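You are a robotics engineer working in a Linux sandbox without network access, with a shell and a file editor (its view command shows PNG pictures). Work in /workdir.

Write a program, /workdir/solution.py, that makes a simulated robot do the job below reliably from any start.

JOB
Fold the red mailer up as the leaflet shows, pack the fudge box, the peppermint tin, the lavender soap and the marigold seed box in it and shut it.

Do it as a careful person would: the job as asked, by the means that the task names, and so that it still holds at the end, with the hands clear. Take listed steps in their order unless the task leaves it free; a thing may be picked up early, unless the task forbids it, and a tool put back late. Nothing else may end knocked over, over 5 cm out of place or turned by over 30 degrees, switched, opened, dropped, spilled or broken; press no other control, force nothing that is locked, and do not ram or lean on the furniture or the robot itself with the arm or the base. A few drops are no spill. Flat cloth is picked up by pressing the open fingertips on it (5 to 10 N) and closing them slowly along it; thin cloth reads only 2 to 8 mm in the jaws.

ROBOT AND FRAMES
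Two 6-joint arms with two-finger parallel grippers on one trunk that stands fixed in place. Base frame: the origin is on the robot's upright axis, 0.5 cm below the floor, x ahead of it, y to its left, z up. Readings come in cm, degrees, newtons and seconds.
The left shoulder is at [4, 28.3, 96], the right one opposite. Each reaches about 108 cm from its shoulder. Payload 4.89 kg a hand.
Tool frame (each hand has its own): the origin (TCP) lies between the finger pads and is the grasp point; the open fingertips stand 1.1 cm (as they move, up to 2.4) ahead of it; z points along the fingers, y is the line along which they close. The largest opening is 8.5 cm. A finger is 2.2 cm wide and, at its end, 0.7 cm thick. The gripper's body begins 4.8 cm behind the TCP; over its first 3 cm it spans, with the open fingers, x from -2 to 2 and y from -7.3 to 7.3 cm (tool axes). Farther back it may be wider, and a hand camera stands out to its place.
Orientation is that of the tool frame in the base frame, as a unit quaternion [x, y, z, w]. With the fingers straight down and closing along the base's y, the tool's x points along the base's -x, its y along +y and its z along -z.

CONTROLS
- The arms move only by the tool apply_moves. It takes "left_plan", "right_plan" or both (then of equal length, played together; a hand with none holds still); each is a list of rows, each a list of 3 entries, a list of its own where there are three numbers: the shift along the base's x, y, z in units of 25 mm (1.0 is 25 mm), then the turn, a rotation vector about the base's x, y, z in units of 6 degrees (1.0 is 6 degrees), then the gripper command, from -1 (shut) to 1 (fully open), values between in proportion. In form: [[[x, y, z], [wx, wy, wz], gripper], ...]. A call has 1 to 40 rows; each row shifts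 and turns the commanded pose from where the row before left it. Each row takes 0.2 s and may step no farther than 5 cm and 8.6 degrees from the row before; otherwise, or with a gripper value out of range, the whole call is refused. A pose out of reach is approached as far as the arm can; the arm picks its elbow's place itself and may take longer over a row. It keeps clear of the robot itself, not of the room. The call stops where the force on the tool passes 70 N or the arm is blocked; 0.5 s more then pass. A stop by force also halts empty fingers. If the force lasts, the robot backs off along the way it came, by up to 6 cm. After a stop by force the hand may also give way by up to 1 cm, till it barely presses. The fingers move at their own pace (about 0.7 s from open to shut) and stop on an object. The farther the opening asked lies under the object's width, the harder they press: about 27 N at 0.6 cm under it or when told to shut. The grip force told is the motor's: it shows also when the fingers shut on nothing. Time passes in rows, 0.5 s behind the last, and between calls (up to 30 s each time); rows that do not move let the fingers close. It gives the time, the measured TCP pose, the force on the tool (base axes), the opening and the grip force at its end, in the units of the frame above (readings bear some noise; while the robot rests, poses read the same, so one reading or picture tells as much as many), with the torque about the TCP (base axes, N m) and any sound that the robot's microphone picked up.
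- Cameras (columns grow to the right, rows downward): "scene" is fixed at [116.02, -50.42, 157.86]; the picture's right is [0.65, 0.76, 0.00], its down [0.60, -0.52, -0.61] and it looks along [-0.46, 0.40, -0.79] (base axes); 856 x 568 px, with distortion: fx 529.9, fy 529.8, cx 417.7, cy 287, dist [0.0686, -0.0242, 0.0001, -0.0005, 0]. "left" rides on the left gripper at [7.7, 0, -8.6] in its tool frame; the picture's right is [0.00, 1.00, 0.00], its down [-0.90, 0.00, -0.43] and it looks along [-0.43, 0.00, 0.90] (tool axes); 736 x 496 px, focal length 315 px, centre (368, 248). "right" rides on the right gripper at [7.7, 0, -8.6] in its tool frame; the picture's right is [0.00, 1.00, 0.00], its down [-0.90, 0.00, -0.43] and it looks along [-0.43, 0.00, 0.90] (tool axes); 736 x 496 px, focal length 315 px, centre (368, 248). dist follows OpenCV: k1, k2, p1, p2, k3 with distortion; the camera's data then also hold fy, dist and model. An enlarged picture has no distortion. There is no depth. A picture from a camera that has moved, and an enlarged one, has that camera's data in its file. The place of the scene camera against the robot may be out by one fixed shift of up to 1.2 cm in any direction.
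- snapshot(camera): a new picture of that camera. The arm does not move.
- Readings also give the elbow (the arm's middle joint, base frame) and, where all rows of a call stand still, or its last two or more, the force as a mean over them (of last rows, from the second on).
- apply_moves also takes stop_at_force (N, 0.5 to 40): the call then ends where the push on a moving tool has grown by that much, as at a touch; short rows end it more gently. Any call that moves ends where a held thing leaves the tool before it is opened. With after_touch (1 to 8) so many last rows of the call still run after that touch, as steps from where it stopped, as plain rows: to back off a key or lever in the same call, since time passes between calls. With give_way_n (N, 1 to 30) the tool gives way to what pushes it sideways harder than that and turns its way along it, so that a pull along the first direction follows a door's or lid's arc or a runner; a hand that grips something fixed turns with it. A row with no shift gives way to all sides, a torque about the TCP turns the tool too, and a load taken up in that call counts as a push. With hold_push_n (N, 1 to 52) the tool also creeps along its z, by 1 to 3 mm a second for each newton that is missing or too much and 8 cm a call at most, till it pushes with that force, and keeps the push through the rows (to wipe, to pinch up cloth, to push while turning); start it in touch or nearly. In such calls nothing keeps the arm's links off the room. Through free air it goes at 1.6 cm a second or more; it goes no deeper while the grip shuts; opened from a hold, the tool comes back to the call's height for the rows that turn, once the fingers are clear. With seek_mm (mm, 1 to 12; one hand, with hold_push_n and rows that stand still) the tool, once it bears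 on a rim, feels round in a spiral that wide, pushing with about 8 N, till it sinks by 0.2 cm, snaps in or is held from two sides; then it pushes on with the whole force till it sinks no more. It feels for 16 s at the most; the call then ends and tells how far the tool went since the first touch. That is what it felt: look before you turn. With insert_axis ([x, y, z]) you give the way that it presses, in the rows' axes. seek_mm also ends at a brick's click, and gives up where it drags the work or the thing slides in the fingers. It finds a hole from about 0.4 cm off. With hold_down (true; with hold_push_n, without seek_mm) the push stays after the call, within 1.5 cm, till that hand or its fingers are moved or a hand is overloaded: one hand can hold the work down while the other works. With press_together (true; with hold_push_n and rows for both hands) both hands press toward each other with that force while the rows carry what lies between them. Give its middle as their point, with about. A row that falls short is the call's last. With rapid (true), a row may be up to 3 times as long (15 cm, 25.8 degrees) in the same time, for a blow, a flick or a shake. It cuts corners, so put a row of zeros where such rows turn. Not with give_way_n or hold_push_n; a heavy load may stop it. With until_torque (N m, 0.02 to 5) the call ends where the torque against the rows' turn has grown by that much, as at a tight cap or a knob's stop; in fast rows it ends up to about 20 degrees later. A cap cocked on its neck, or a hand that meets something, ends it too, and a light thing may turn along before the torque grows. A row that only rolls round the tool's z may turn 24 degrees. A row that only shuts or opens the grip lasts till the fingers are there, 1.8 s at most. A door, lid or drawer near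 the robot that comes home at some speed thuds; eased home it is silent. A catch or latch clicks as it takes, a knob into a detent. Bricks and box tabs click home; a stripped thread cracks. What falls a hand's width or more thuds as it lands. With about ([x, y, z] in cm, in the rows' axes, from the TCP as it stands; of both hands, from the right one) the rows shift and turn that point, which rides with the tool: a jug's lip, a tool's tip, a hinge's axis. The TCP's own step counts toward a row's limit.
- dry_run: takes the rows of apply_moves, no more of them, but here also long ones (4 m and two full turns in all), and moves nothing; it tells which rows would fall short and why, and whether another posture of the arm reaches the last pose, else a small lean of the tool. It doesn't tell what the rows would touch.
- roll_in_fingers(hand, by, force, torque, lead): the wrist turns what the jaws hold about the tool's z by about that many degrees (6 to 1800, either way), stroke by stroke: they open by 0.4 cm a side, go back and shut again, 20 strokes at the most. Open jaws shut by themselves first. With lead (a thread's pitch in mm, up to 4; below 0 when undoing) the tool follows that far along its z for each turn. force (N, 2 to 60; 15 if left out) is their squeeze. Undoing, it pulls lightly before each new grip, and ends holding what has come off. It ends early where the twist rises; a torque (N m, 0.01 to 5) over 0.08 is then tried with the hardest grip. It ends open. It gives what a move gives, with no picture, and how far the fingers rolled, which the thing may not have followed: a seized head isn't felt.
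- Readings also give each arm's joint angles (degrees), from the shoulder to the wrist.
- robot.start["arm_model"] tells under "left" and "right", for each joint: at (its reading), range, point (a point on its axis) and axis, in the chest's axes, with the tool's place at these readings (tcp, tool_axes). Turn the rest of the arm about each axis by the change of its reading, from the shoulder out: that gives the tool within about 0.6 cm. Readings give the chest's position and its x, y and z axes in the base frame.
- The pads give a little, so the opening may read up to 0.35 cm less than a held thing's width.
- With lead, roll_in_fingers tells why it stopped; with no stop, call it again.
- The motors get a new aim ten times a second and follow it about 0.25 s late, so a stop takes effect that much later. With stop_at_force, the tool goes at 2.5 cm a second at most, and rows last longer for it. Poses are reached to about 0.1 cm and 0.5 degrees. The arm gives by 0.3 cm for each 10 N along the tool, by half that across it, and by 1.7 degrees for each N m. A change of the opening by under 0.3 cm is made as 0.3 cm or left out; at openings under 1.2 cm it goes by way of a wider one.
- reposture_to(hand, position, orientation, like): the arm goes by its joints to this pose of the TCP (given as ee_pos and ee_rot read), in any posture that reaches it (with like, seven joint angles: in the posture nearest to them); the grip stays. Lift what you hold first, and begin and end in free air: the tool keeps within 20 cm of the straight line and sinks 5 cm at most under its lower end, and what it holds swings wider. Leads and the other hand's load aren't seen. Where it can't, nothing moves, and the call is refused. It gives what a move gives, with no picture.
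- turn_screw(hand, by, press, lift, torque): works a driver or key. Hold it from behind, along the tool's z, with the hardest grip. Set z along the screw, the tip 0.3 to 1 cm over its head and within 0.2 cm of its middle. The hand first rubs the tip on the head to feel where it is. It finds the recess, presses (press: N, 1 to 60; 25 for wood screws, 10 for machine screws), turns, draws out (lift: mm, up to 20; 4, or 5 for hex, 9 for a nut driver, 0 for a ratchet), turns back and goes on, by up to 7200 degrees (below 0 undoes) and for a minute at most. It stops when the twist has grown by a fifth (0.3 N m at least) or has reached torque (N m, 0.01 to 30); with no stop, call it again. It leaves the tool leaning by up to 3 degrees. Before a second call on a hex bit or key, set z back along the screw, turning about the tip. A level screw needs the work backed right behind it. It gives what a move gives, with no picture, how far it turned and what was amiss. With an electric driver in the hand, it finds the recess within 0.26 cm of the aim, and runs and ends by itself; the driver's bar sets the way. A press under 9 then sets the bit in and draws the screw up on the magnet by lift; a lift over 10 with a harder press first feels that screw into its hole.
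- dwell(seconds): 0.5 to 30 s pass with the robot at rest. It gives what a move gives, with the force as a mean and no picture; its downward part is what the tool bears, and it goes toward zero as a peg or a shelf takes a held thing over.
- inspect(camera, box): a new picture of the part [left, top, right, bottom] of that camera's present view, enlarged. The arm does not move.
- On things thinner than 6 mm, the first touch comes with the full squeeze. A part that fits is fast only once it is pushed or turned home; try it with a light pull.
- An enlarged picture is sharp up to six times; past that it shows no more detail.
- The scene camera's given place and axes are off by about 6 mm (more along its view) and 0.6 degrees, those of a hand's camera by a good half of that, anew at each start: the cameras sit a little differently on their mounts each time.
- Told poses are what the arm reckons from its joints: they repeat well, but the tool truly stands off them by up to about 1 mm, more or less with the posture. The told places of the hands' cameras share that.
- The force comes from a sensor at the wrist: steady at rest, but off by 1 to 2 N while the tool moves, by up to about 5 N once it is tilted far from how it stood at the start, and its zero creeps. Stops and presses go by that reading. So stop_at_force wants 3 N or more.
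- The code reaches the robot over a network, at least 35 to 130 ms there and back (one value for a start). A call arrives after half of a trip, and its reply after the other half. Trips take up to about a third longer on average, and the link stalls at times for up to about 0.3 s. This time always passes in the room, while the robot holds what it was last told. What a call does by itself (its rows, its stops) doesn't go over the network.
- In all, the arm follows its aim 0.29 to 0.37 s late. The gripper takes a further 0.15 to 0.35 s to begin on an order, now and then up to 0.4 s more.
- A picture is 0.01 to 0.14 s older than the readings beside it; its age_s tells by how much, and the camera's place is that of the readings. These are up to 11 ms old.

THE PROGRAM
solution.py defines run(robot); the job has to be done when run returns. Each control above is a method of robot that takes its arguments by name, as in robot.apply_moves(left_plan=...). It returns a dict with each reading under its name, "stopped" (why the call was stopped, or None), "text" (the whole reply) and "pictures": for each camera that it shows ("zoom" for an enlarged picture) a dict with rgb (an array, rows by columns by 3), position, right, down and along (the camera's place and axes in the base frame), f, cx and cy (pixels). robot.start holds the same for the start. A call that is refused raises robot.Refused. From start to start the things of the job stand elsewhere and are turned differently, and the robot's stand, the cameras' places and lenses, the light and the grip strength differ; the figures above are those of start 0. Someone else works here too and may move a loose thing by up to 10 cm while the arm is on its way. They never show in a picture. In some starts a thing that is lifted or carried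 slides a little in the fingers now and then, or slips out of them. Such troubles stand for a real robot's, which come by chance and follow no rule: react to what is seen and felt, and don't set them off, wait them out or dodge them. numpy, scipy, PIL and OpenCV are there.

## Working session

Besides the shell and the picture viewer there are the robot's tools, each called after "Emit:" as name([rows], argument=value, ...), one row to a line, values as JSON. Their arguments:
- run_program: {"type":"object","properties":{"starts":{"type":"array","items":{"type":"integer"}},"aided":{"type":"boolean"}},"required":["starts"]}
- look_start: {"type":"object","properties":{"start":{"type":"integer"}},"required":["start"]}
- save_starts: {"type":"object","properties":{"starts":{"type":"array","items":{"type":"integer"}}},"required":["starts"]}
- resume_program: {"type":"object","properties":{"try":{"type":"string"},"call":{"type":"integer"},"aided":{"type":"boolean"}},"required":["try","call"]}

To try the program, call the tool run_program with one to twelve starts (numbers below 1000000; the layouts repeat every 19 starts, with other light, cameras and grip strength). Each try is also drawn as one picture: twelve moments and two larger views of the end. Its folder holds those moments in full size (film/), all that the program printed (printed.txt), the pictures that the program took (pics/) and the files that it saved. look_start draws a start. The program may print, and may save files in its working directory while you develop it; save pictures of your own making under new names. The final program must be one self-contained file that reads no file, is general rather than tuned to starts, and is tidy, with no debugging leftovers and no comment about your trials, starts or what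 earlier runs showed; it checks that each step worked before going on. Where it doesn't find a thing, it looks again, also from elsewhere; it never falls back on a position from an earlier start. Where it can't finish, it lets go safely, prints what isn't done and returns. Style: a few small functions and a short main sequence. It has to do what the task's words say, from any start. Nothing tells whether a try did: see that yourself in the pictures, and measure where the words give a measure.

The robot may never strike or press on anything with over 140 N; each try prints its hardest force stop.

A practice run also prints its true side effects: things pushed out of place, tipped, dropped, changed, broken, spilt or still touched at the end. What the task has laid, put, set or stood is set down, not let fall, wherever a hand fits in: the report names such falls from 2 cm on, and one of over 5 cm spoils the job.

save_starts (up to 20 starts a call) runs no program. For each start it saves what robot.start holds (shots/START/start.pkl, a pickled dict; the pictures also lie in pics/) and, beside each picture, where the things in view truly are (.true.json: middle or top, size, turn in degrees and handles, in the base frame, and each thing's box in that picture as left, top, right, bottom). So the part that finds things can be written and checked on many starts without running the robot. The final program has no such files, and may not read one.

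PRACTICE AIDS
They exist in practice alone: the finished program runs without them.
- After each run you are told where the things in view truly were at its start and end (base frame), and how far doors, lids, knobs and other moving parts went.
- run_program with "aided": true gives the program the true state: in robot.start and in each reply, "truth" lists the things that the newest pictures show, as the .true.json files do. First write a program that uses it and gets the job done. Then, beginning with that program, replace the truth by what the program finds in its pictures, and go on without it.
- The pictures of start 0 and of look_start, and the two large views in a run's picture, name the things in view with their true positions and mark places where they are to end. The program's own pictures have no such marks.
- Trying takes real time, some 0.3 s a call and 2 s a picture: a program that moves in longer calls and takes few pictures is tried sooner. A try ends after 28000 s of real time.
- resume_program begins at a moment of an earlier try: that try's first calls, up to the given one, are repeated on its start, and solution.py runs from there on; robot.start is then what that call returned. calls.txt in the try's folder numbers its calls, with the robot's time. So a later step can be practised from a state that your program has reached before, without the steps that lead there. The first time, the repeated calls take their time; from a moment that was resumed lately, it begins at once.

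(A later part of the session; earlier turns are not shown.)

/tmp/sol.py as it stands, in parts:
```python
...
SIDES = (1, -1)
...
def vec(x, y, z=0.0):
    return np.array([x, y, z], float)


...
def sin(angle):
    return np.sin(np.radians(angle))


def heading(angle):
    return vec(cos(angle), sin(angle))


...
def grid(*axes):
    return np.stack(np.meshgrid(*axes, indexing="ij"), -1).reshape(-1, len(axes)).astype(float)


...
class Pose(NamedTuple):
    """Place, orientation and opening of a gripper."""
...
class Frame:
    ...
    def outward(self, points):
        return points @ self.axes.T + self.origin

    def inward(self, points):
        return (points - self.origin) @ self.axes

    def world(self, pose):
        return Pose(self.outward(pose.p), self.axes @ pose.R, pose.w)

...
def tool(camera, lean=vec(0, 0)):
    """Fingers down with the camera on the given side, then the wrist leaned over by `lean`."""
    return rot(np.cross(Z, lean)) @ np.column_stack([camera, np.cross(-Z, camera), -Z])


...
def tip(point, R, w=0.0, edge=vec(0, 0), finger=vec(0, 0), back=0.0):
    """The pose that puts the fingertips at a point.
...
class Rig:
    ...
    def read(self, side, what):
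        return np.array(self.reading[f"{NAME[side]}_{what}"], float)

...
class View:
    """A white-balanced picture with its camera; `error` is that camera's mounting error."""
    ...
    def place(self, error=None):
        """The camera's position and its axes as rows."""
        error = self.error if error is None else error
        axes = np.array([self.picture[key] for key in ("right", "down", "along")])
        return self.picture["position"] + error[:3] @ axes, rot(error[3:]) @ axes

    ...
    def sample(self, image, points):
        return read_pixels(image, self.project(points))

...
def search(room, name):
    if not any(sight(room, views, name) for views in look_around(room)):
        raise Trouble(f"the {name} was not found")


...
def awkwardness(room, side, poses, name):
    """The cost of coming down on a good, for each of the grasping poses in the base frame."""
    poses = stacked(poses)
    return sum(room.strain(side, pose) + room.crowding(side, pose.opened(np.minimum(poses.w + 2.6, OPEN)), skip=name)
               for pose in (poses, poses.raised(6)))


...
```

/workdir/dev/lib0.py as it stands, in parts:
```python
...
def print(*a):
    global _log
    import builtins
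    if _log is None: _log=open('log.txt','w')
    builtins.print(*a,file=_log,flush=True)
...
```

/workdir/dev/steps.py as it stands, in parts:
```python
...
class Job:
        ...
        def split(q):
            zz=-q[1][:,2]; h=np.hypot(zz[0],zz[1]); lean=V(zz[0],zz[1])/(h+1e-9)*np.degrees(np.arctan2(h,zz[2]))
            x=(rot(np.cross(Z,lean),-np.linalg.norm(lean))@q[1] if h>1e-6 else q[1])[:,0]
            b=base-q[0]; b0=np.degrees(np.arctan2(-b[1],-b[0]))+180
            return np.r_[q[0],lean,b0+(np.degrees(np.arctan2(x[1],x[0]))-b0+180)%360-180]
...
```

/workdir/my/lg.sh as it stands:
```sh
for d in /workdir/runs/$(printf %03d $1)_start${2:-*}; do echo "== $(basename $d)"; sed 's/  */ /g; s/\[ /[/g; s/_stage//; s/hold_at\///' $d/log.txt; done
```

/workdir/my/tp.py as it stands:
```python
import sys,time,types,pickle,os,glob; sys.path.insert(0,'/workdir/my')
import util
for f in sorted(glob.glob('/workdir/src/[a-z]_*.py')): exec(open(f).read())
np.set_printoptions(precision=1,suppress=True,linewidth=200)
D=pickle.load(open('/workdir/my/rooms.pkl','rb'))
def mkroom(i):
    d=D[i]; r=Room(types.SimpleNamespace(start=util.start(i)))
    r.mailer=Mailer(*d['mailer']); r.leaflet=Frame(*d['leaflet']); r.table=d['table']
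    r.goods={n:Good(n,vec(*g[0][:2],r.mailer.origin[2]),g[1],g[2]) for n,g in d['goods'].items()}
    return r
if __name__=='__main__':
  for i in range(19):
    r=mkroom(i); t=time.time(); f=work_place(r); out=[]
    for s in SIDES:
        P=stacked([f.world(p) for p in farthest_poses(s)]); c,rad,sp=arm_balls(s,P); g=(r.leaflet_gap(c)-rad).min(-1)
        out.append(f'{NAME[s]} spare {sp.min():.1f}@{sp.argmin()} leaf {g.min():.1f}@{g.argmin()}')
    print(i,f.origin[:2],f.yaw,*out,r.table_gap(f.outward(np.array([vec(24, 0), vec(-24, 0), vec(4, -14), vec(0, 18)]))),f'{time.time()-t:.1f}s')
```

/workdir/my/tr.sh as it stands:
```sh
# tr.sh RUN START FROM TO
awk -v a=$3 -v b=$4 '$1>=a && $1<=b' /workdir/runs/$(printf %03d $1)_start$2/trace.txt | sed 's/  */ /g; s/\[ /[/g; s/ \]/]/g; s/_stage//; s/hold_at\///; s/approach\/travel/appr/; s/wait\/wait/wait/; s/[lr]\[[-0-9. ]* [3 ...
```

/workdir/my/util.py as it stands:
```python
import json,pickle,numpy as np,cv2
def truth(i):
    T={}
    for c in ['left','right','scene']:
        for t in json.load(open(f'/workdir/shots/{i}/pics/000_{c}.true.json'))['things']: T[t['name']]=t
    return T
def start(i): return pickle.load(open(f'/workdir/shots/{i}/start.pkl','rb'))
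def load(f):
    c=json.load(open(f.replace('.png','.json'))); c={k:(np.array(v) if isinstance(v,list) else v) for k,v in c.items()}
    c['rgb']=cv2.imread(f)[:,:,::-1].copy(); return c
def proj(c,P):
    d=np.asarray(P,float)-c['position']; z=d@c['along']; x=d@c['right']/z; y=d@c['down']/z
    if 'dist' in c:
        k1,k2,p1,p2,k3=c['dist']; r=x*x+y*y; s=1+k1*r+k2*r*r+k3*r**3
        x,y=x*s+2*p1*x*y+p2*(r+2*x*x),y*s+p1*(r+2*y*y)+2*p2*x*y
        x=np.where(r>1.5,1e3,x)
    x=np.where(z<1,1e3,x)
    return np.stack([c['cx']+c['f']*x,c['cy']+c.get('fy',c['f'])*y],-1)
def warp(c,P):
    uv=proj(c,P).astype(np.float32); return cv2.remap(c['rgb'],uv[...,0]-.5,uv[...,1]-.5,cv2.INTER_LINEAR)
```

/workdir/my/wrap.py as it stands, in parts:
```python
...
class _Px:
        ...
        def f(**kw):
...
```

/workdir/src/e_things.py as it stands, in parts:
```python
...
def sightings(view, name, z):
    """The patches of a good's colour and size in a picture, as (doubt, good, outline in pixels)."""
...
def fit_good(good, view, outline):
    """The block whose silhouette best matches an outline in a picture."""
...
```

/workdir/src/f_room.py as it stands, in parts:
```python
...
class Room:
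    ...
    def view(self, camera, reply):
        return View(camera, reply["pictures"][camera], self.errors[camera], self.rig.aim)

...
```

```bash
cd /workdir && cat > /tmp/g3.py <<'E'
__name__='x'
exec(open('/workdir/my/tp.py').read())
def grasp2(good, turn=0, skew=0, lean=20):
    length, width = good.size[:2] if turn % 180 == 0 else good.size[1::-1]
    point = heading(turn) * (length / 2 - 1.6) * (abs(lean) > 20)*np.sign(lean) + (0.45 + 1.1 * abs(sin(lean))) * Z
    return tip(point, tool(heading(turn + skew), lean * heading(turn + skew)), width)
for i in range(19):
    r=mkroom(i); r.rig.aim=dict(r.rests)
    for n,g in r.goods.items():
        o=[]
        for sk,ln in (([0],[20]),([0],(20,0,34,44)),([0],(20,0,34,44,-30,-45,-60,-70)),((0,-12,12,-24,24),(20,0,34,44))):
            turns=(0,180) if len(ln)==1 or g.size[0]>7.1 else (0,90,180,270)
            K=list(product(turns,sk,ln)); c=np.array([awkwardness(r,s,[g.world(grasp2(g,*k)) for k in K],n) for s in SIDES]).min(0)
            o.append((c.min(),K[c.argmin()]))
        if o[1][0]>3: print(i,n[:5],g.origin[:2],*[f'{c:.0f}{k}' for c,k in o])
E
python3 /tmp/g3.py
```

```text
1 marig [103.5  -3.6] 313(180, 0, 20) 49(90, 0, 44) 49(270, 0, -60) 10(90, 24, 44)
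5 marig [101.2  -5.8] 155(180, 0, 20) 9(180, 0, 44) 9(180, 0, 44) 0(180, 24, 44)
15 laven [102.8   0.6] 311(180, 0, 20) 15(270, 0, 44) 15(270, 0, 44) 15(270, 12, 44)
16 laven [105.  -12.7] 312(0, 0, 20) 7(270, 0, 44) 7(270, 0, 44) 0(270, 24, 44)
17 marig [105.2 -10.5] 460(180, 0, 20) 4(90, 0, 44) 4(90, 0, 44) 2(90, 12, 44)
```

```bash
cd /workdir && cat > /tmp/g4.py <<'E'
__name__='x'
exec(open('/workdir/my/tp.py').read())
np.set_printoptions(precision=2)
G=pickle.load(open('/workdir/my/gset.pkl','rb')); R={}
def across(view, good, axis):
    """edges of the top face"""
    eye=good.inward(view.place()[0]); out=[]
    steps=np.arange(-0.5,0.7,0.02)
    for s in SIDES:
        z=good.size[2]*(s*eye[axis]<good.size[axis]/2)
        P=grid(s*(good.size[axis]/2+steps),np.linspace(-.35,.35,15)*good.size[1-axis],[z])[:,[axis,1-axis,2]].reshape(len(steps),-1,3)
        prof=np.median(view.sample(np.ptp(view.rgb,axis=2),good.outward(P)),1)
        out.append(steps[ndimage.gaussian_filter1d(prof,3,order=1).argmin()])
    return good.size[axis]+sum(out)
for i,g in enumerate(G):
    if g['name'][0] not in 'fm': continue
    v=View(g['cam'],util.load(g['f']),g['err'],{1:Pose(vec(0,-80,150),tool(X),8)})
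    _,good,ol=min(sightings(v,g['name'],g['z']),key=lambda s:s[0]); b=fit_good(good,v,ol)
    q=1.5 if g['name'][0]=='m' else 7/4.2; L,W,H=g['size']; W=(max(W-.05,(L-.05)/q)+min(W+.05,(L+.05)/q))/2; L=W*q
    eye=b.inward(v.place()[0]); ax=int(abs(eye[0])>abs(eye[1])); t=(L,W)[ax]
    e=[b.size[ax]-t,across(v,b,ax)-t]
    b.size[2]=2.0 if q>1.6 else 1.8; e.append(across(v,b,ax)-t)
    b.size[2]=H; e.append(across(v,b,ax)-t)
    v.error=np.zeros(6); _,good,ol=min(sightings(v,g['name'],g['z']),key=lambda s:s[0]); b=fit_good(good,v,ol); e.append(across(v,b,ax)-t)
    R.setdefault(g['name'],[]).append(e); print(i,g['st'],g['name'][0],ax,np.array(e),g['err'][:3])
for n,r in R.items(): print(n,np.mean(r,0),np.std(r,0))
E
python3 /tmp/g4.py | tail -70
```

```text
2 0 f 1 [-0.17 -0.07 -0.09 -0.09 -0.03] [0.22 0.3  0.4 ]
7 0 m 1 [ 0.02 -0.04 -0.02 -0.06  0.01] [-0.07  0.04  0.26]
8 0 m 1 [ 0.02 -0.06 -0.04 -0.06 -0.01] [-0.07  0.04  0.26]
9 3 f 1 [0.02 0.06 0.02 0.02 0.07] [ 0.2  -0.01  0.16]
14 3 f 1 [0.02 0.04 0.02 0.02 0.06] [ 0.2  -0.01  0.16]
16 3 f 1 [0.   0.04 0.02 0.02 0.08] [ 0.2  -0.    0.17]
19 14 f 1 [-0.11  0.05  0.03 -0.01  0.11] [-0.01  0.19  0.57]
24 9 f 1 [-0.   -0.04 -0.06 -0.08  0.06] [ 0.25 -0.37  0.19]
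26 10 f 1 [-0.22 -0.14 -0.16 -0.16 -0.02] [ 0.27 -0.51  0.01]
29 10 m 0 [-0.18 -0.26 -0.26 -0.26 -0.21] [-0.13  0.33  1.01]
30 2 f 1 [-0.11 -0.11 -0.13 -0.17 -0.2 ] [-0.65 -0.29 -0.95]
33 2 m 1 [-0.12 -0.2  -0.18 -0.2   0.05] [ 0.   -0.38  0.89]
34 9 f 1 [-0.08 -0.04 -0.06 -0.1   0.06] [ 0.27 -0.38  0.18]
37 9 m 1 [-0.15 -0.11 -0.11 -0.07 -0.02] [ 0.27 -0.38  0.18]
38 1 f 1 [-0.06 -0.06 -0.06 -0.14  0.08] [0.14 0.03 0.71]
41 10 f 1 [-0.12 -0.08 -0.12 -0.12 -0.02] [ 0.02 -0.26  0.02]
43 10 f 1 [-0.2  -0.1  -0.12 -0.12 -0.03] [ 0.02 -0.26  0.02]
46 10 m 0 [-0.02 -0.14 -0.1  -0.1  -0.24] [-0.03  0.63  0.78]
47 10 m 1 [-0.02 -0.12 -0.08 -0.08 -0.09] [-0.03  0.63  0.78]
49 9 f 1 [ 0.02 -0.04 -0.08 -0.1   0.05] [ 0.25 -0.38  0.2 ]
51 1 f 1 [-0.06 -0.04 -0.06 -0.1   0.09] [0.16 0.06 0.69]
52 1 f 1 [-0.07 -0.03 -0.05 -0.11  0.11] [0.16 0.06 0.69]
55 1 m 0 [ 0.03 -0.11  0.01 -0.07 -0.02] [-0.05 -0.14 -0.08]
56 1 m 1 [-0.03 -0.03 -0.03 -0.05 -0.02] [-0.05 -0.14 -0.08]
58 2 f 1 [-0.06 -0.04 -0.06 -0.08 -0.2 ] [-0.36 -0.1  -1.23]
61 3 f 1 [-0.05 -0.05 -0.05 -0.05  0.06] [ 0.11 -0.17  0.44]
64 3 m 1 [-0.   -0.12 -0.12 -0.06 -0.02] [ 0.11 -0.17  0.44]
65 3 m 1 [-0.01 -0.13 -0.09 -0.09 -0.03] [ 0.11 -0.17  0.44]
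68 4 f 1 [-0.14 -0.06 -0.08 -0.1  -0.09] [ 0.04  0.03 -0.12]
72 4 m 1 [-0.11 -0.03 -0.03 -0.05 -0.08] [ 0.04  0.03 -0.12]
73 4 m 1 [-0.14 -0.16 -0.04 -0.08 -0.19] [ 0.04  0.03 -0.12]
74 4 m 1 [-0.07 -0.07 -0.05 -0.07 -0.1 ] [ 0.04  0.03 -0.12]
75 5 f 1 [-0.08 -0.06 -0.08 -0.1   0.19] [-0.1  -0.29  0.82]
78 55 f 1 [-0.15 -0.09 -0.13 -0.07 -0.09] [ 0.08 -0.08 -0.11]
79 55 f 1 [-0.17 -0.13 -0.19 -0.09 -0.13] [ 0.08 -0.08 -0.11]
80 55 f 1 [-0.17 -0.11 -0.13 -0.09 -0.11] [ 0.08 -0.08 -0.11]
84 55 m 0 [-0.08 -0.08 -0.12 -0.06 -0.05] [ 0.08 -0.08 -0.11]
85 55 m 1 [-0.06 -0.06 -0.06 -0.02 -0.06] [ 0.08 -0.08 -0.11]
86 6 f 1 [-0.04 -0.1  -0.12 -0.12 -0.02] [-0.08 -0.08  0.51]
88 6 f 1 [-0.06 -0.08 -0.1  -0.1  -0.09] [0.07 0.34 0.11]
92 6 m 1 [ 0.02 -0.08 -0.06 -0.1  -0.14] [0.07 0.34 0.11]
93 9 f 1 [ 0.   -0.06 -0.06 -0.1   0.05] [ 0.24 -0.36  0.2 ]
96 55 f 1 [-0.16 -0.1  -0.14 -0.08 -0.09] [ 0.4 -0.  -0. ]
97 55 m 0 [-0.1  -0.1  -0.16 -0.1  -0.06] [ 0.4 -0.  -0. ]
99 9 f 1 [-0.05 -0.05 -0.09 -0.11  0.05] [ 0.25 -0.35  0.2 ]
100 9 m 1 [-0.14 -0.1  -0.1  -0.08 -0.01] [ 0.25 -0.35  0.2 ]
fudge box [-0.08 -0.05 -0.08 -0.09 -0.  ] [0.07 0.05 0.05 0.05 0.1 ]
marigold seed box [-0.06 -0.11 -0.09 -0.09 -0.07] [0.07 0.06 0.06 0.05 0.08]
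```

```bash
cd /workdir && cat > my/locs.py <<'E'
import glob,re,sys,numpy as np
R={}
for d in sorted(sum((glob.glob(f'/workdir/runs/{int(r):03d}_start*') for r in sys.argv[1:]),[])):
    T={}
    for l in open(d+'/trace.txt'):
        m=re.search(r' e\[\s*(-?\d+)\s+(-?\d+)\s+-?\d+\] (-?\d+)',l)
        if m: T[int(l.split()[0])]=list(map(int,m.groups()))
    for l in open(d+'/log.txt'):
        m=re.match(r'\s*loc (\d+) p\d+ (\S+) ([\d.]+) n(\d+) e\[\s*(-?\d+)\s+(-?\d+)\s+-?\d+\] (-?\d+)',l)
        if m and any(k<=int(m[1]) for k in T):
            b=T[max(k for k in T if k<=int(m[1]))]; a=list(map(int,m.groups()[4:])); f=lambda e:round(np.hypot(*e[:2])+1.6*abs(e[2]))
            R.setdefault('/'.join(m[2].replace('_stage','').split('/')[-1:]),[]).append(f'{f(b)}>{f(a)}'+(f'(n{m[4]})' if int(m[4])<100 or f(a)>5 else ''))
for k,v in R.items(): print(k,len(v),*[x for x in v if k not in('measure','pinch','press','pack') or '(' in x])
E
python3 my/locs.py 38 39
```

```text
feel_table 12 2>2 3>3 1>1 4>2 1>2 2>3 1>2 2>2 1>2 1>1 2>4 5>1
push_blank 13 2>1 164>1 3>4 99>2 2>2 126>2 2>3 325>3 2>1 3>4 2>5 4>4 1>4
calibrate 12 1>2 2>2 1>2 3>4 1>3 5>4 2>1 7>2 2>1 1>2 1>1 4>4
press 51
pry 34 1>0 4>1 2>4 0>0 1>4 4>3 1>1 3>2 3>4 0>0 6>4 1>2 2>3 3>4 5>4 0>1 1>3 4>3 1>0 2>3 1>2 1>1 1>2 3>3 0>1 1>1 1>2 1>2 2>4 3>1 0>2 1>0 2>2 0>4
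measure 119 0>7(n66) 4>9(n107) 1>6(n126)
pinch 114 24>33(n151) 22>30(n149) 23>31(n159) 20>36(n170) 36>35(n135) 18>28(n139) 27>39(n174) 9>4(n62) 32>4(n79) 4>6(n55) 34>10(n80) 10>16(n33) 16>2(n67) 2>3(n49)
get_under 12 1>1 1>0 0>1 0>1 1>1 3>2 3>1 0>1 1>1 2>1 1>2 2>3
fold_ear 48 2>1 1>1 3>1 2>3 3>2 2>2 0>2 2>2 1>2 1>2 1>2 3>3 3>1 1>0 6>1 1>1 3>1 4>1 3>3 3>1 3>3 3>123(n25) 123>79(n19) 79>125(n21) 4>5 5>5 2>1 0>0 4>1 1>0 4>1 1>1 3>2 2>2 2>3 3>2 3>2 1>1 2>2 2>3 1>1 2>2 1>2 2>1 1>1 1>1 3>2 2>2
right_back 21 3>2 2>1 3>2 1>1 0>2 1>32(n27) 32>12(n25) 12>32(n17) 3>30(n19) 30>38(n20) 0>62(n17) 62>12(n24) 2>3(n89) 2>6(n107) 1>5 1>6(n127) 4>5 1>8(n129) 2>2 1>4 2>4
roll_side 25 5>2(n96) 4>2(n71) 1>3(n94) 2>5 8>5 8>5(n98) 4>5 6>1(n97) 2>2(n91) 1>3(n98) 3>3(n72) 1>3 6>3(n77) 0>0 6>6(n110) 5>6(n110) 4>2 5>4(n69) 1>14(n54) 14>25(n36) 1>1 8>6(n96) 2>2(n93) 4>4(n92) 4>4(n94)
seat_tabs 39 4>20(n93) 20>12(n92) 11>17(n94) 18>24(n90) 31>23(n85) 23>22(n83) 22>22(n80) 29>22(n85) 21>22(n82) 22>22(n76) 30>24(n85) 24>22(n86) 22>22(n87) 2>4 3>5 4>20(n128) 20>12(n128) 9>16(n134) 17>21(n121) 33>22(n115) 20>18(n118) 18>17(n122) 25>11(n124) 11>17(n117) 17>23(n122) 24>27(n120) 36>42(n119) 41>42(n125) 42>42(n128) 4>4 3>7(n115) 4>4 3>3 3>3 1>1 5>4 3>2 4>3 1>3
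fold_wing 12 4>3 1>1 2>3 1>1 2>1 2>2 3>2 1>2 4>3 1>3 1>0 1>2
fold_tuck 6 2>3 2>1 3>2 1>2 2>2 2>1
pack 24
close_lid 6 2>1 1>1 3>3 3>3 2>2 0>1
push_along 15 47>2 49>4 47>1 20>5 23>5 23>5 45>5 50>7(n166) 52>7(n182) 51>2 40>3 70>1 106>4 112>3 112>3
```

```bash
cd /workdir && for s in 6 3 55; do echo == $s; grep -B1 "bear" runs/039_start$s/trace.txt | grep -v "^--" | awk '{print $1}' | sed -n '1p;$p' | tr '\n' ' '; echo; sh my/tr.sh 39 $s 0 400 | grep -B1 "bear" | cut -c1-170; done | head -90
```

```text
== 6
98 232 
98 front/fold_front l[3.6 3.7 2.4] F[-2 6 24] w6.2 g8 r[3.5 -3.9 5.2] F[1 -5 4] w1.27 e[1 4 0] -1 fw=138 lfe=-5 rfe=-5
99 fold_front/bear l[3.6 3.7 2.4] F[-1 7 23] w6.2 g8 r[3.5 -3.4 4.5] F[0 -11 9] w1.27 e[1 4 0] -1 fw=147 lfe=-28 rfe=-28
100 fold_front/bear l[3.6 3.7 2.4] F[-1 8 23] w6.2 g9 r[3.5 -3.1 4.2] F[-1 -10 12] w1.33 e[1 6 0] -1 fw=151 lfe=-43 rfe=-43
101 bear/wait l[3.6 3.7 2.4] F[-1 8 23] w6.2 g9 r[3.5 -3. 4.] F[0 -7 8] w1.27 e[1 6 0] -1 fw=154 lfe=-56 rfe=-56
102 bear/wait l[3.6 3.7 2.4] F[-1 8 23] w6.2 g9 r[3.5 -3. 4.] F[0 -6 8] w1.27 e[1 6 0] -1 
--
153 back/fold_back l[-3.3 3.6 6.6] F[0 -6 18] w1.33 r[17.1 0.2 1.9] F[0 1 23] w7.81 g10 e[1 9 0] -2 bw=138 lbe=-2 l=2 rbe=-2
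154 fold_back/bear l[-3.2 3.2 6.3] F[-4 6 43] w1.36 g4 r[17.2 0.1 1.9] F[1 0 23] w7.81 g11 e[2 7 0] -2 bw=141 lbe=-4
155 fold_back/bear l[-3.3 2.9 5.9] F[-6 4 55] w1.4 g4 r[17.2 0.1 1.9] F[2 -1 22] w7.81 g10 e[2 7 0] -2 bw=145 lbe=-7 rbe=-7
--
212 back/fold_back l[-3.5 3.9 5.9] F[0 0 2] w1.27 r[17.1 0. 2.] F[-2 -2 27] w7.75 g12 e[-2 2 0] -1 bw=136
213 fold_back/bear l[-3.4 3.1 5.4] F[-5 7 24] w1.36 g2 r[17.2 -0. 2.] F[2 -4 26] w7.75 g12 e[0 -2 0] 0 bw=142
214 fold_back/bear l[-3.3 2.9 5.3] F[-5 10 41] w1.36 g4 r[17.2 -0. 2.] F[2 -4 25] w7.75 g12 e[-1 -3 0] 1 bw=144 lbe=-11 rbe=-11
215 bear/wait l[-3.4 2.8 5.2] F[-5 9 39] w1.36 g3 r[17.2 -0. 2.] F[3 -4 25] w7.75 g12 e[-1 -3 0] 1 lbe=-16 rbe=-16
216 fold_back/bear l[-3.4 2.8 5.1] F[-4 5 39] w1.36 g2 r[17.2 -0. 2.] F[3 -4 25] w7.75 g13 e[-1 -3 0] 1 bw=146 lbe=-18 rbe=-18
217 bear/wait l[-3.4 2.8 5.] F[-3 4 37] w1.36 g3 r[17.2 -0. 2.] F[2 -4 25] w7.75 g13 e[-1 -3 0] 1 lbe=-22 rbe=-22
218 fold_back/bear l[-3.4 2.7 5.] F[-3 1 37] w1.36 g2 r[17.2 -0. 2.] F[2 -4 25] w7.75 g12 e[-1 -3 0] 1 
219 bear/wait l[-3.4 2.7 4.9] F[-3 1 36] w1.36 g2 r[17.2 -0.1 2.] F[2 -4 25] w7.75 g13 e[-1 -3 0] 1 bw=149 lbe=-27 rbe=-27
220 fold_back/bear l[-3.3 2.7 4.9] F[-3 -2 35] w1.36 g2 r[17.2 -0.1 2.] F[2 -4 26] w7.75 g12 e[-1 -3 0] 1 
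221 bear/wait l[-3.4 2.7 4.8] F[-3 -2 35] w1.33 g2 r[17.2 -0.1 2.] F[2 -4 25] w7.75 g13 e[-1 -3 0] 1 lbe=-30 rbe=-30
222 fold_back/bear l[-3.4 2.7 4.8] F[-1 -3 33] w1.33 g1 r[17.2 -0.1 2.] F[2 -4 26] w7.75 g12 e[-1 -3 0] 1 fw=86
223 bear/wait l[-3.4 2.6 4.8] F[-1 -4 32] w1.33 g2 r[17.2 -0.1 2.] F[2 -4 25] w7.75 g12 e[-1 -3 0] 1 bw=151 lbe=-34 rbe=-34
224 fold_back/bear l[-3.4 2.7 4.7] F[0 -5 31] w1.36 g2 r[17.2 -0. 2.] F[2 -4 26] w7.75 g12 e[0 -2 0] 0 fw=84
225 bear/wait l[-3.4 2.7 4.7] F[0 -5 30] w1.36 g2 r[17.2 -0. 2.] F[2 -4 26] w7.75 g13 e[0 -2 0] 0 lbe=-38 rbe=-38
226 fold_back/bear l[-3.4 2.7 4.7] F[0 -5 29] w1.36 g3 r[17.2 -0. 2.] F[2 -4 26] w7.75 g12 e[0 -2 0] 0 fw=81
227 bear/wait l[-3.4 2.7 4.6] F[0 -5 28] w1.36 g2 r[17.2 -0. 2.] F[1 -4 26] w7.75 g12 e[0 -2 0] 0 bw=153 lbe=-43 l=-1 rbe=-43
228 fold_back/bear l[-3.4 2.7 4.6] F[2 -5 28] w1.4 g3 r[17.2 -0. 2.] F[1 -3 26] w7.75 g12 e[-1 -1 0] 0 fw=79
229 bear/wait l[-3.4 2.7 4.5] F[2 -3 25] w1.36 g3 r[17.2 -0. 2.] F[1 -3 26] w7.75 g12 e[0 0 0] 0 lbe=-48 l=-3 rbe=-48
230 fold_back/bear l[-3.4 2.7 4.5] F[2 -3 24] w1.36 g2 r[17.2 -0. 2.] F[1 -4 26] w7.75 g12 e[0 0 0] 0 
231 bear/wait l[-3.4 2.6 4.4] F[2 -4 23] w1.36 g3 r[17.2 -0. 2.] F[1 -4 26] w7.75 g12 e[0 0 0] 0 bw=156 lbe=-53 l=-5 rbe=-53
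232 bear/wait l[-3.4 2.6 4.3] F[2 -4 20] w1.36 g3 r[17.2 -0. 2.] F[1 -3 26] w7.75 g12 e[0 0 0] 0 lbe=-58 l=-7 rbe=-58
== 3
71 151 
71 front/fold_front l[3.5 3.6 2.4] F[-2 7 25] w6.12 g8 r[3.5 -4.1 5.2] F[-1 -3 6] w1.32 e[1 3 0] -0 fw=137 lfe=-4 rfe=-4
72 fold_front/bear l[3.5 3.6 2.4] F[-1 7 24] w6.12 g8 r[3.5 -3.6 4.7] F[-3 -9 12] w1.36 g1 e[1 3 0] -0 fw=145 lfe=-21 rfe=-21
73 fold_front/bear l[3.5 3.6 2.4] F[-1 8 24] w6.12 g8 r[3.5 -3.4 4.3] F[-4 -13 15] w1.36 g2 e[1 3 0] -0 fw=150 lfe=-38 rfe=-38
74 bear/wait l[3.5 3.6 2.4] F[-1 8 25] w6.12 g8 r[3.5 -3.2 4.] F[-2 -8 10] w1.32 e[1 3 0] -0 fw=155 lfe=-58 rfe=-58
75 bear/wait l[3.5 3.6 2.4] F[-1 7 24] w6.12 g8 r[3.5 -3.1 4.] F[-2 -8 10] w1.32 e[1 3 0] -0 
--
141 back/fold_back l[-3.3 3.5 6.6] F[-2 -8 18] w1.28 r[17.1 0.2 2.] F[-2 1 26] w7.68 g11 e[0 8 0] -2 bw=138 lbe=-3 l=2 rbe=-3
142 fold_back/bear l[-3.3 3.2 6.2] F[-4 8 41] w1.32 g2 r[17.1 0.2 2.] F[-2 0 26] w7.68 g11 e[0 8 0] -2 bw=142 lbe=-6 rbe=-6
143 fold_back/bear l[-3.3 2.9 5.7] F[-5 4 53] w1.32 g3 r[17.1 0.2 2.] F[-1 1 25] w7.68 g11 e[0 8 0] -2 bw=148 lbe=-13 rbe=-13
144 bear/wait l[-3.3 2.8 5.6] F[-4 2 50] w1.32 g4 r[17.1 0.2 2.] F[-1 0 25] w7.68 g11 e[0 8 0] -2 lbe=-23 rbe=-23
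145 fold_back/bear l[-3.4 2.8 5.5] F[-5 0 49] w1.32 g3 r[17.1 0.2 2.] F[-1 0 25] w7.68 g10 e[0 8 0] -2 lbe=-27 rbe=-27
146 bear/wait l[-3.4 2.6 5.2] F[-3 -4 43] w1.32 g2 r[17.1 0.2 2.] F[-1 0 25] w7.68 g11 e[0 8 0] -2 bw=153 fw=80 lbe=-36 l=-1 rbe=-36
147 fold_back/bear l[-3.4 2.6 5.1] F[-3 -7 42] w1.32 g2 r[17.1 0.2 2.] F[-2 0 25] w7.68 g11 e[0 8 0] -2 lbe=-41 rbe=-41
148 bear/wait l[-3.4 2.5 4.9] F[-2 -9 38] w1.32 g2 r[17.1 0.2 2.] F[-1 0 25] w7.68 g11 e[0 8 0] -2 bw=156 lbe=-52 l=-7 rbe=-52
149 fold_back/bear l[-3.4 2.6 4.7] F[0 -11 33] w1.32 g2 r[17.1 0.2 2.] F[-1 1 26] w7.68 g11 e[1 10 0] -2 lbe=-58 l=-10 rbe=-58
150 bear/wait l[-3.4 2.5 4.4] F[1 -11 27] w1.32 g2 r[17.1 0.3 2.] F[-2 1 25] w7.68 g10 e[1 10 0] -2 bw=161 lbe=-70 l=-15 rbe=-70
151 bear/wait l[-3.4 2.6 4.3] F[2 -10 25] w1.32 g2 r[17.1 0.3 2.] F[-2 1 25] w7.68 g10 e[1 10 0] -2 lbe=-75 rbe=-75
== 55
56 123 
56 front/fold_front l[-3.5 -4. 5.2] F[-1 -5 4] w1.33 r[-3.4 3.7 2.3] F[0 3 23] w6.1 g8 e[0 3 0] 0 fw=137 lfe=-4 rfe=-4
57 fold_front/bear l[-3.5 -3.6 4.6] F[-2 -13 10] w1.33 r[-3.4 3.7 2.3] F[1 4 24] w6.1 g8 e[0 4 0] 0 fw=146 lfe=-24 rfe=-24
58 fold_front/bear l[-3.5 -3.3 4.3] F[-1 -15 12] w1.33 r[-3.4 3.7 2.3] F[0 4 23] w6.1 g8 e[0 5 0] 0 fw=150 lfe=-39 rfe=-39
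59 bear/wait l[-3.5 -3.2 4.] F[-2 -9 6] w1.33 r[-3.4 3.7 2.3] F[1 4 23] w6.1 g8 e[0 5 0] 0 fw=154 lfe=-56 rfe=-56
60 bear/wait l[-3.5 -3.2 4.] F[-2 -9 6] w1.33 r[-3.4 3.7 2.3] F[1 4 24] w6.1 g7 e[0 5 0] 0 
--
111 back/fold_back l[-3.4 3.9 6.3] F[1 0 12] w1.29 r[17.1 0.3 1.9] F[-4 1 27] w7.58 g11 e[1 8 0] -2 bw=138 lbe=-2 l=1 rbe=-2
112 fold_back/bear l[-3.4 3.4 5.9] F[-2 8 37] w1.33 g2 r[17.1 0.2 1.9] F[-2 -2 27] w7.62 g11 e[1 5 0] -1 bw=141 lbe=-5 rbe=-5
113 fold_back/bear l[-3.4 3.1 5.6] F[-2 9 49] w1.33 g4 r[17.1 0.2 1.9] F[-2 -2 27] w7.62 g12 e[1 5 0] -1 bw=146 lbe=-10 rbe=-10
114 bear/wait l[-3.4 3.1 5.5] F[-1 7 47] w1.33 g3 r[17.1 0.2 2.] F[-2 -2 27] w7.62 g12 e[1 5 0] -1 lbe=-19 rbe=-19
115 fold_back/bear l[-3.4 3. 5.4] F[-2 4 46] w1.33 g3 r[17.1 0.2 2.] F[-3 -2 27] w7.62 g12 e[1 5 0] -1 bw=148 lbe=-23 rbe=-23
116 bear/wait l[-3.4 2.9 5.1] F[-2 2 42] w1.33 g3 r[17.1 0.2 2.] F[-2 -2 26] w7.62 g12 e[1 5 0] -1 bw=151 fw=85 lbe=-28 rbe=-28
117 fold_back/bear l[-3.4 2.8 5.1] F[-1 1 41] w1.33 g3 r[17.1 0.2 2.] F[-2 -2 27] w7.62 g12 e[1 5 0] -1 lbe=-32 rbe=-32
118 bear/wait l[-3.4 2.8 5.] F[-1 0 39] w1.33 g2 r[17.1 0.2 2.] F[-2 -2 27] w7.62 g12 e[1 5 0] -1 fw=81 lbe=-38 rbe=-38
119 fold_back/bear l[-3.4 2.8 4.9] F[1 -4 37] w1.33 g3 r[17.1 0.2 2.] F[-2 -2 27] w7.62 g12 e[1 5 0] -1 bw=154 fw=79 lbe=-42 l=-1 rbe=-42
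120 bear/wait l[-3.4 2.7 4.8] F[2 -5 35] w1.33 g3 r[17.1 0.2 2.] F[-2 -2 27] w7.62 g12 e[1 5 0] -1 lbe=-49 l=-4 rbe=-49
121 fold_back/bear l[-3.4 2.6 4.7] F[2 -6 32] w1.33 g3 r[17.1 0.2 2.] F[-2 -2 27] w7.62 g12 e[1 5 0] -1 bw=157 lbe=-54 l=-7 rbe=-54
122 bear/wait l[-3.4 2.6 4.4] F[3 -8 28] w1.33 g3 r[17.1 0.2 2.] F[-2 -2 27] w7.62 g12 e[1 5 0] -1 bw=159 lbe=-62 l=-11 rbe=-62
123 bear/wait l[-3.4 2.5 4.3] F[4 -8 24] w1.33 g3 r[17.1 0.2 2.] F[-3 -2 27] w7.62 g12 e[2 5 0] -1 bw=161 lbe=-72 l=-14 rbe=-72
```

```bash
cd /workdir && sh my/lg.sh 39 5 | tail -32 | cut -c1-200; n=$(grep -m1 STOP runs/039_start5/log.txt | awk '{print $2}'); sh my/tr.sh 39 5 $((n-9)) $((n+2)) | cut -c1-190
```

```text
 loc 126 p34 measure 0.1 n861 e[0 0 1] 0 
 meas 126 p34 back:0 front:90 | 
#2 the back wall call 126 t=235
 place 7 [48. -6.6] -84
 place 0 [58. 1.4] -66
 place 0 [58. 1.4] -66
 loc 131 p37 pinch 0.0 n685 e[0 0 1] 0 
 loc 140 p40 crease_back/press 0.1 n422 e[0 0 1] 0 
 STOP 142 back/crease_back/press stopped in row 4 (left hand): the force on the tool passed i
 TROUBLE 142 an arm was held up: stopped in row 4 (left hand): the force on the tool passed its limit at 70 N (the readings are from after the stop); the commanded pose is now the measured one ['back'
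 loc 153 p43 measure 0.1 n844 e[-1 0 1] 0 
 meas 153 p43 back:0 front:90 | 
#2 the back wall call 153 t=282
 place 8 [48.1 -6.7] -84
 place 0 [58.1 1.3] -66
 place 0 [58.1 1.3] -66
 loc 158 p46 pinch 0.0 n691 e[0 0 1] 0 
 loc 167 p49 crease_back/press 0.1 n428 e[0 0 1] 1 
 STOP 169 back/crease_back/press stopped in row 4 (left hand): the force on the tool passed i
 TROUBLE 169 an arm was held up: stopped in row 4 (left hand): the force on the tool passed its limit at 70 N (the readings are from after the stop); the commanded pose is now the measured one ['back'
 loc 180 p52 measure 0.1 n857 e[-1 0 1] 1 
 meas 180 p52 back:0 front:90 | 
#2 the back wall call 180 t=328
 place 7 [46.3 -4.9] -79
 place 1 [58.3 1.1] -67
 place 1 [58.3 1.1] -67
 loc 185 p55 pinch 0.0 n698 e[-1 1 1] 1 
 loc 194 p58 crease_back/press 0.1 n425 e[0 0 1] 1 
 STOP 196 back/crease_back/press stopped in row 4 (left hand): the force on the tool passed i
 TROUBLE 196 an arm was held up: stopped in row 4 (left hand): the force on the tool passed its limit at 70 N (the readings are from after the stop); the commanded pose is now the measured one ['back'
PRINT Stopped because an arm was held up: stopped in row 4 (left hand): the force on the tool passed its limit at 70 N (the readings are from after the stop); the commanded pose is now the measured on
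END 204 t=375 fw=88 lfe=-32 rfe=-32
106 back/pinch l[-4.6 -5.9 5.8] F[0 1 2] w0.28 g74 e[0 0 1] -0 fw=88
107 back/hold_at l[-19.7 14.6 5.8] F[0 0 0] w0.28 g74 e[-134 106 1] -84 
108 back/hold_at l[-4.5 -5.8 5.8] F[-2 -2 16] w0.28 g73 e[1 0 1] -0 
109 press/appr l[-4.4 -5.8 5.7] F[-4 -2 17] w0.28 g73 r[4.8 10.7 6.8] F[1 0 -1] w5.04 e[2 0 1] -0 
110 appr/wait l[-4.4 -5.8 5.7] F[4 0 10] w0.28 g73 r[4.8 10.7 6.8] F[1 0 -1] w5.04 e[2 0 1] -0 
114 crease_back/press l[-4.7 -5.8 5.7] F[2 1 11] w0.28 g74 r[4.9 10.9 3.8] F[1 0 0] w5.04 e[0 1 1] -0 
115 crease_back/press l[-4.8 -5.8 5.7] F[-4 -2 4] w0.28 g74 r[4.9 10.8 2.7] F[1 -1 1] w5.04 e[0 0 1] -0 
116 let_go l[-4.7 -5.8 5.8] F[0 0 1] w0.28 g74 r[4.9 10.8 2.6] F[0 0 0] w7.04 e[0 1 1] -0 
117 let_go l[-4.7 -5.8 5.8] F[0 0 1] w0.28 g74 r[7.5 10.9 8.] F[1 0 -1] w7.04 e[0 1 1] -0 
```

```bash
cd /workdir && grep -H "MOVED" runs/0[2-4]*/log.txt | grep -v "shut/\|lid/" | sed 's/  */ /g; s/runs.//; s/.log.txt//' | cut -c1-130 | tail -30; for d in runs/03[6-9]*; do grep "sight" $d/log.txt | awk -v d=$d '{gsub(/[\[\]]/," "); k=$3; if (k in x && ($5-x[k])^2+($6-y[k])^2>4) print d,$2,k,x[k],y[k],"->",$5,$6,a[k],$7; x[k]=$5;y[k]=$6;a[k]=$7}'; done | sed 's/runs.//' | head -40
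```

```text
039_start3: MOVED 537 lies_inside/look/see fudge box [-0.1 0.4 -0.3]
039_start6: MOVED 158 let_go/see peppermint tin [-0.4 -0.5 0. ]
040_start55: MOVED 28 exp/see peppermint tin [-0.3 0.3 0. ]
036_start3 p8 laven 88.9 -15. -> 93.5 -16.9 101 102
038_start10 p63 peppe 47.8 -8. -> 30.1 7.3 82 244
038_start10 p157 fudge 39.8 -0.9 -> 31.6 -7.5 186 53
038_start10 p162 peppe 30.1 7.3 -> 29.9 35.1 244 73
038_start10 p167 laven 89.3 -4.9 -> 36.1 25.3 31 66
038_start10 p173 marig 101.9 13.1 -> 90.1 20.9 48 166
039_start1 p148 fudge 33.4 5.9 -> 32.1 -9. 265 117
039_start1 p164 marig 103.8 -3.5 -> 92.3 -7.1 256 30
039_start3 p142 peppe 49.1 14.8 -> 46.1 33. 63 168
039_start3 p147 laven 88.9 -15.1 -> 96.4 -16.9 101 196
039_start3 p153 marig 101.6 2.7 -> 90. 0.9 161 154
039_start4 p91 peppe 50.2 12.8 -> 44.5 24.9 107 156
039_start4 p157 peppe 44.5 24.9 -> 34.1 11. 156 313
039_start4 p163 laven 95. 3.6 -> 85.9 -14.9 73 19
039_start4 p169 marig 96.2 -8.3 -> 91. -8.1 68 247
039_start55 p146 fudge 34.1 -12.1 -> 42.2 -9.6 341 161
039_start55 p152 peppe 37.4 14.6 -> 32.1 23. 41 248
039_start55 p158 laven 94.6 14.6 -> 86.1 10.6 132 159
039_start55 p164 marig 105.3 -10.4 -> 89.9 -11.1 95 19
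039_start6 p170 fudge 45.5 1.6 -> 32. 17. 77 65
039_start6 p175 peppe 39.5 -15.8 -> 85.8 -13. 27 20
039_start6 p181 laven 97.4 -1.7 -> 90. 0.9 159 154
```

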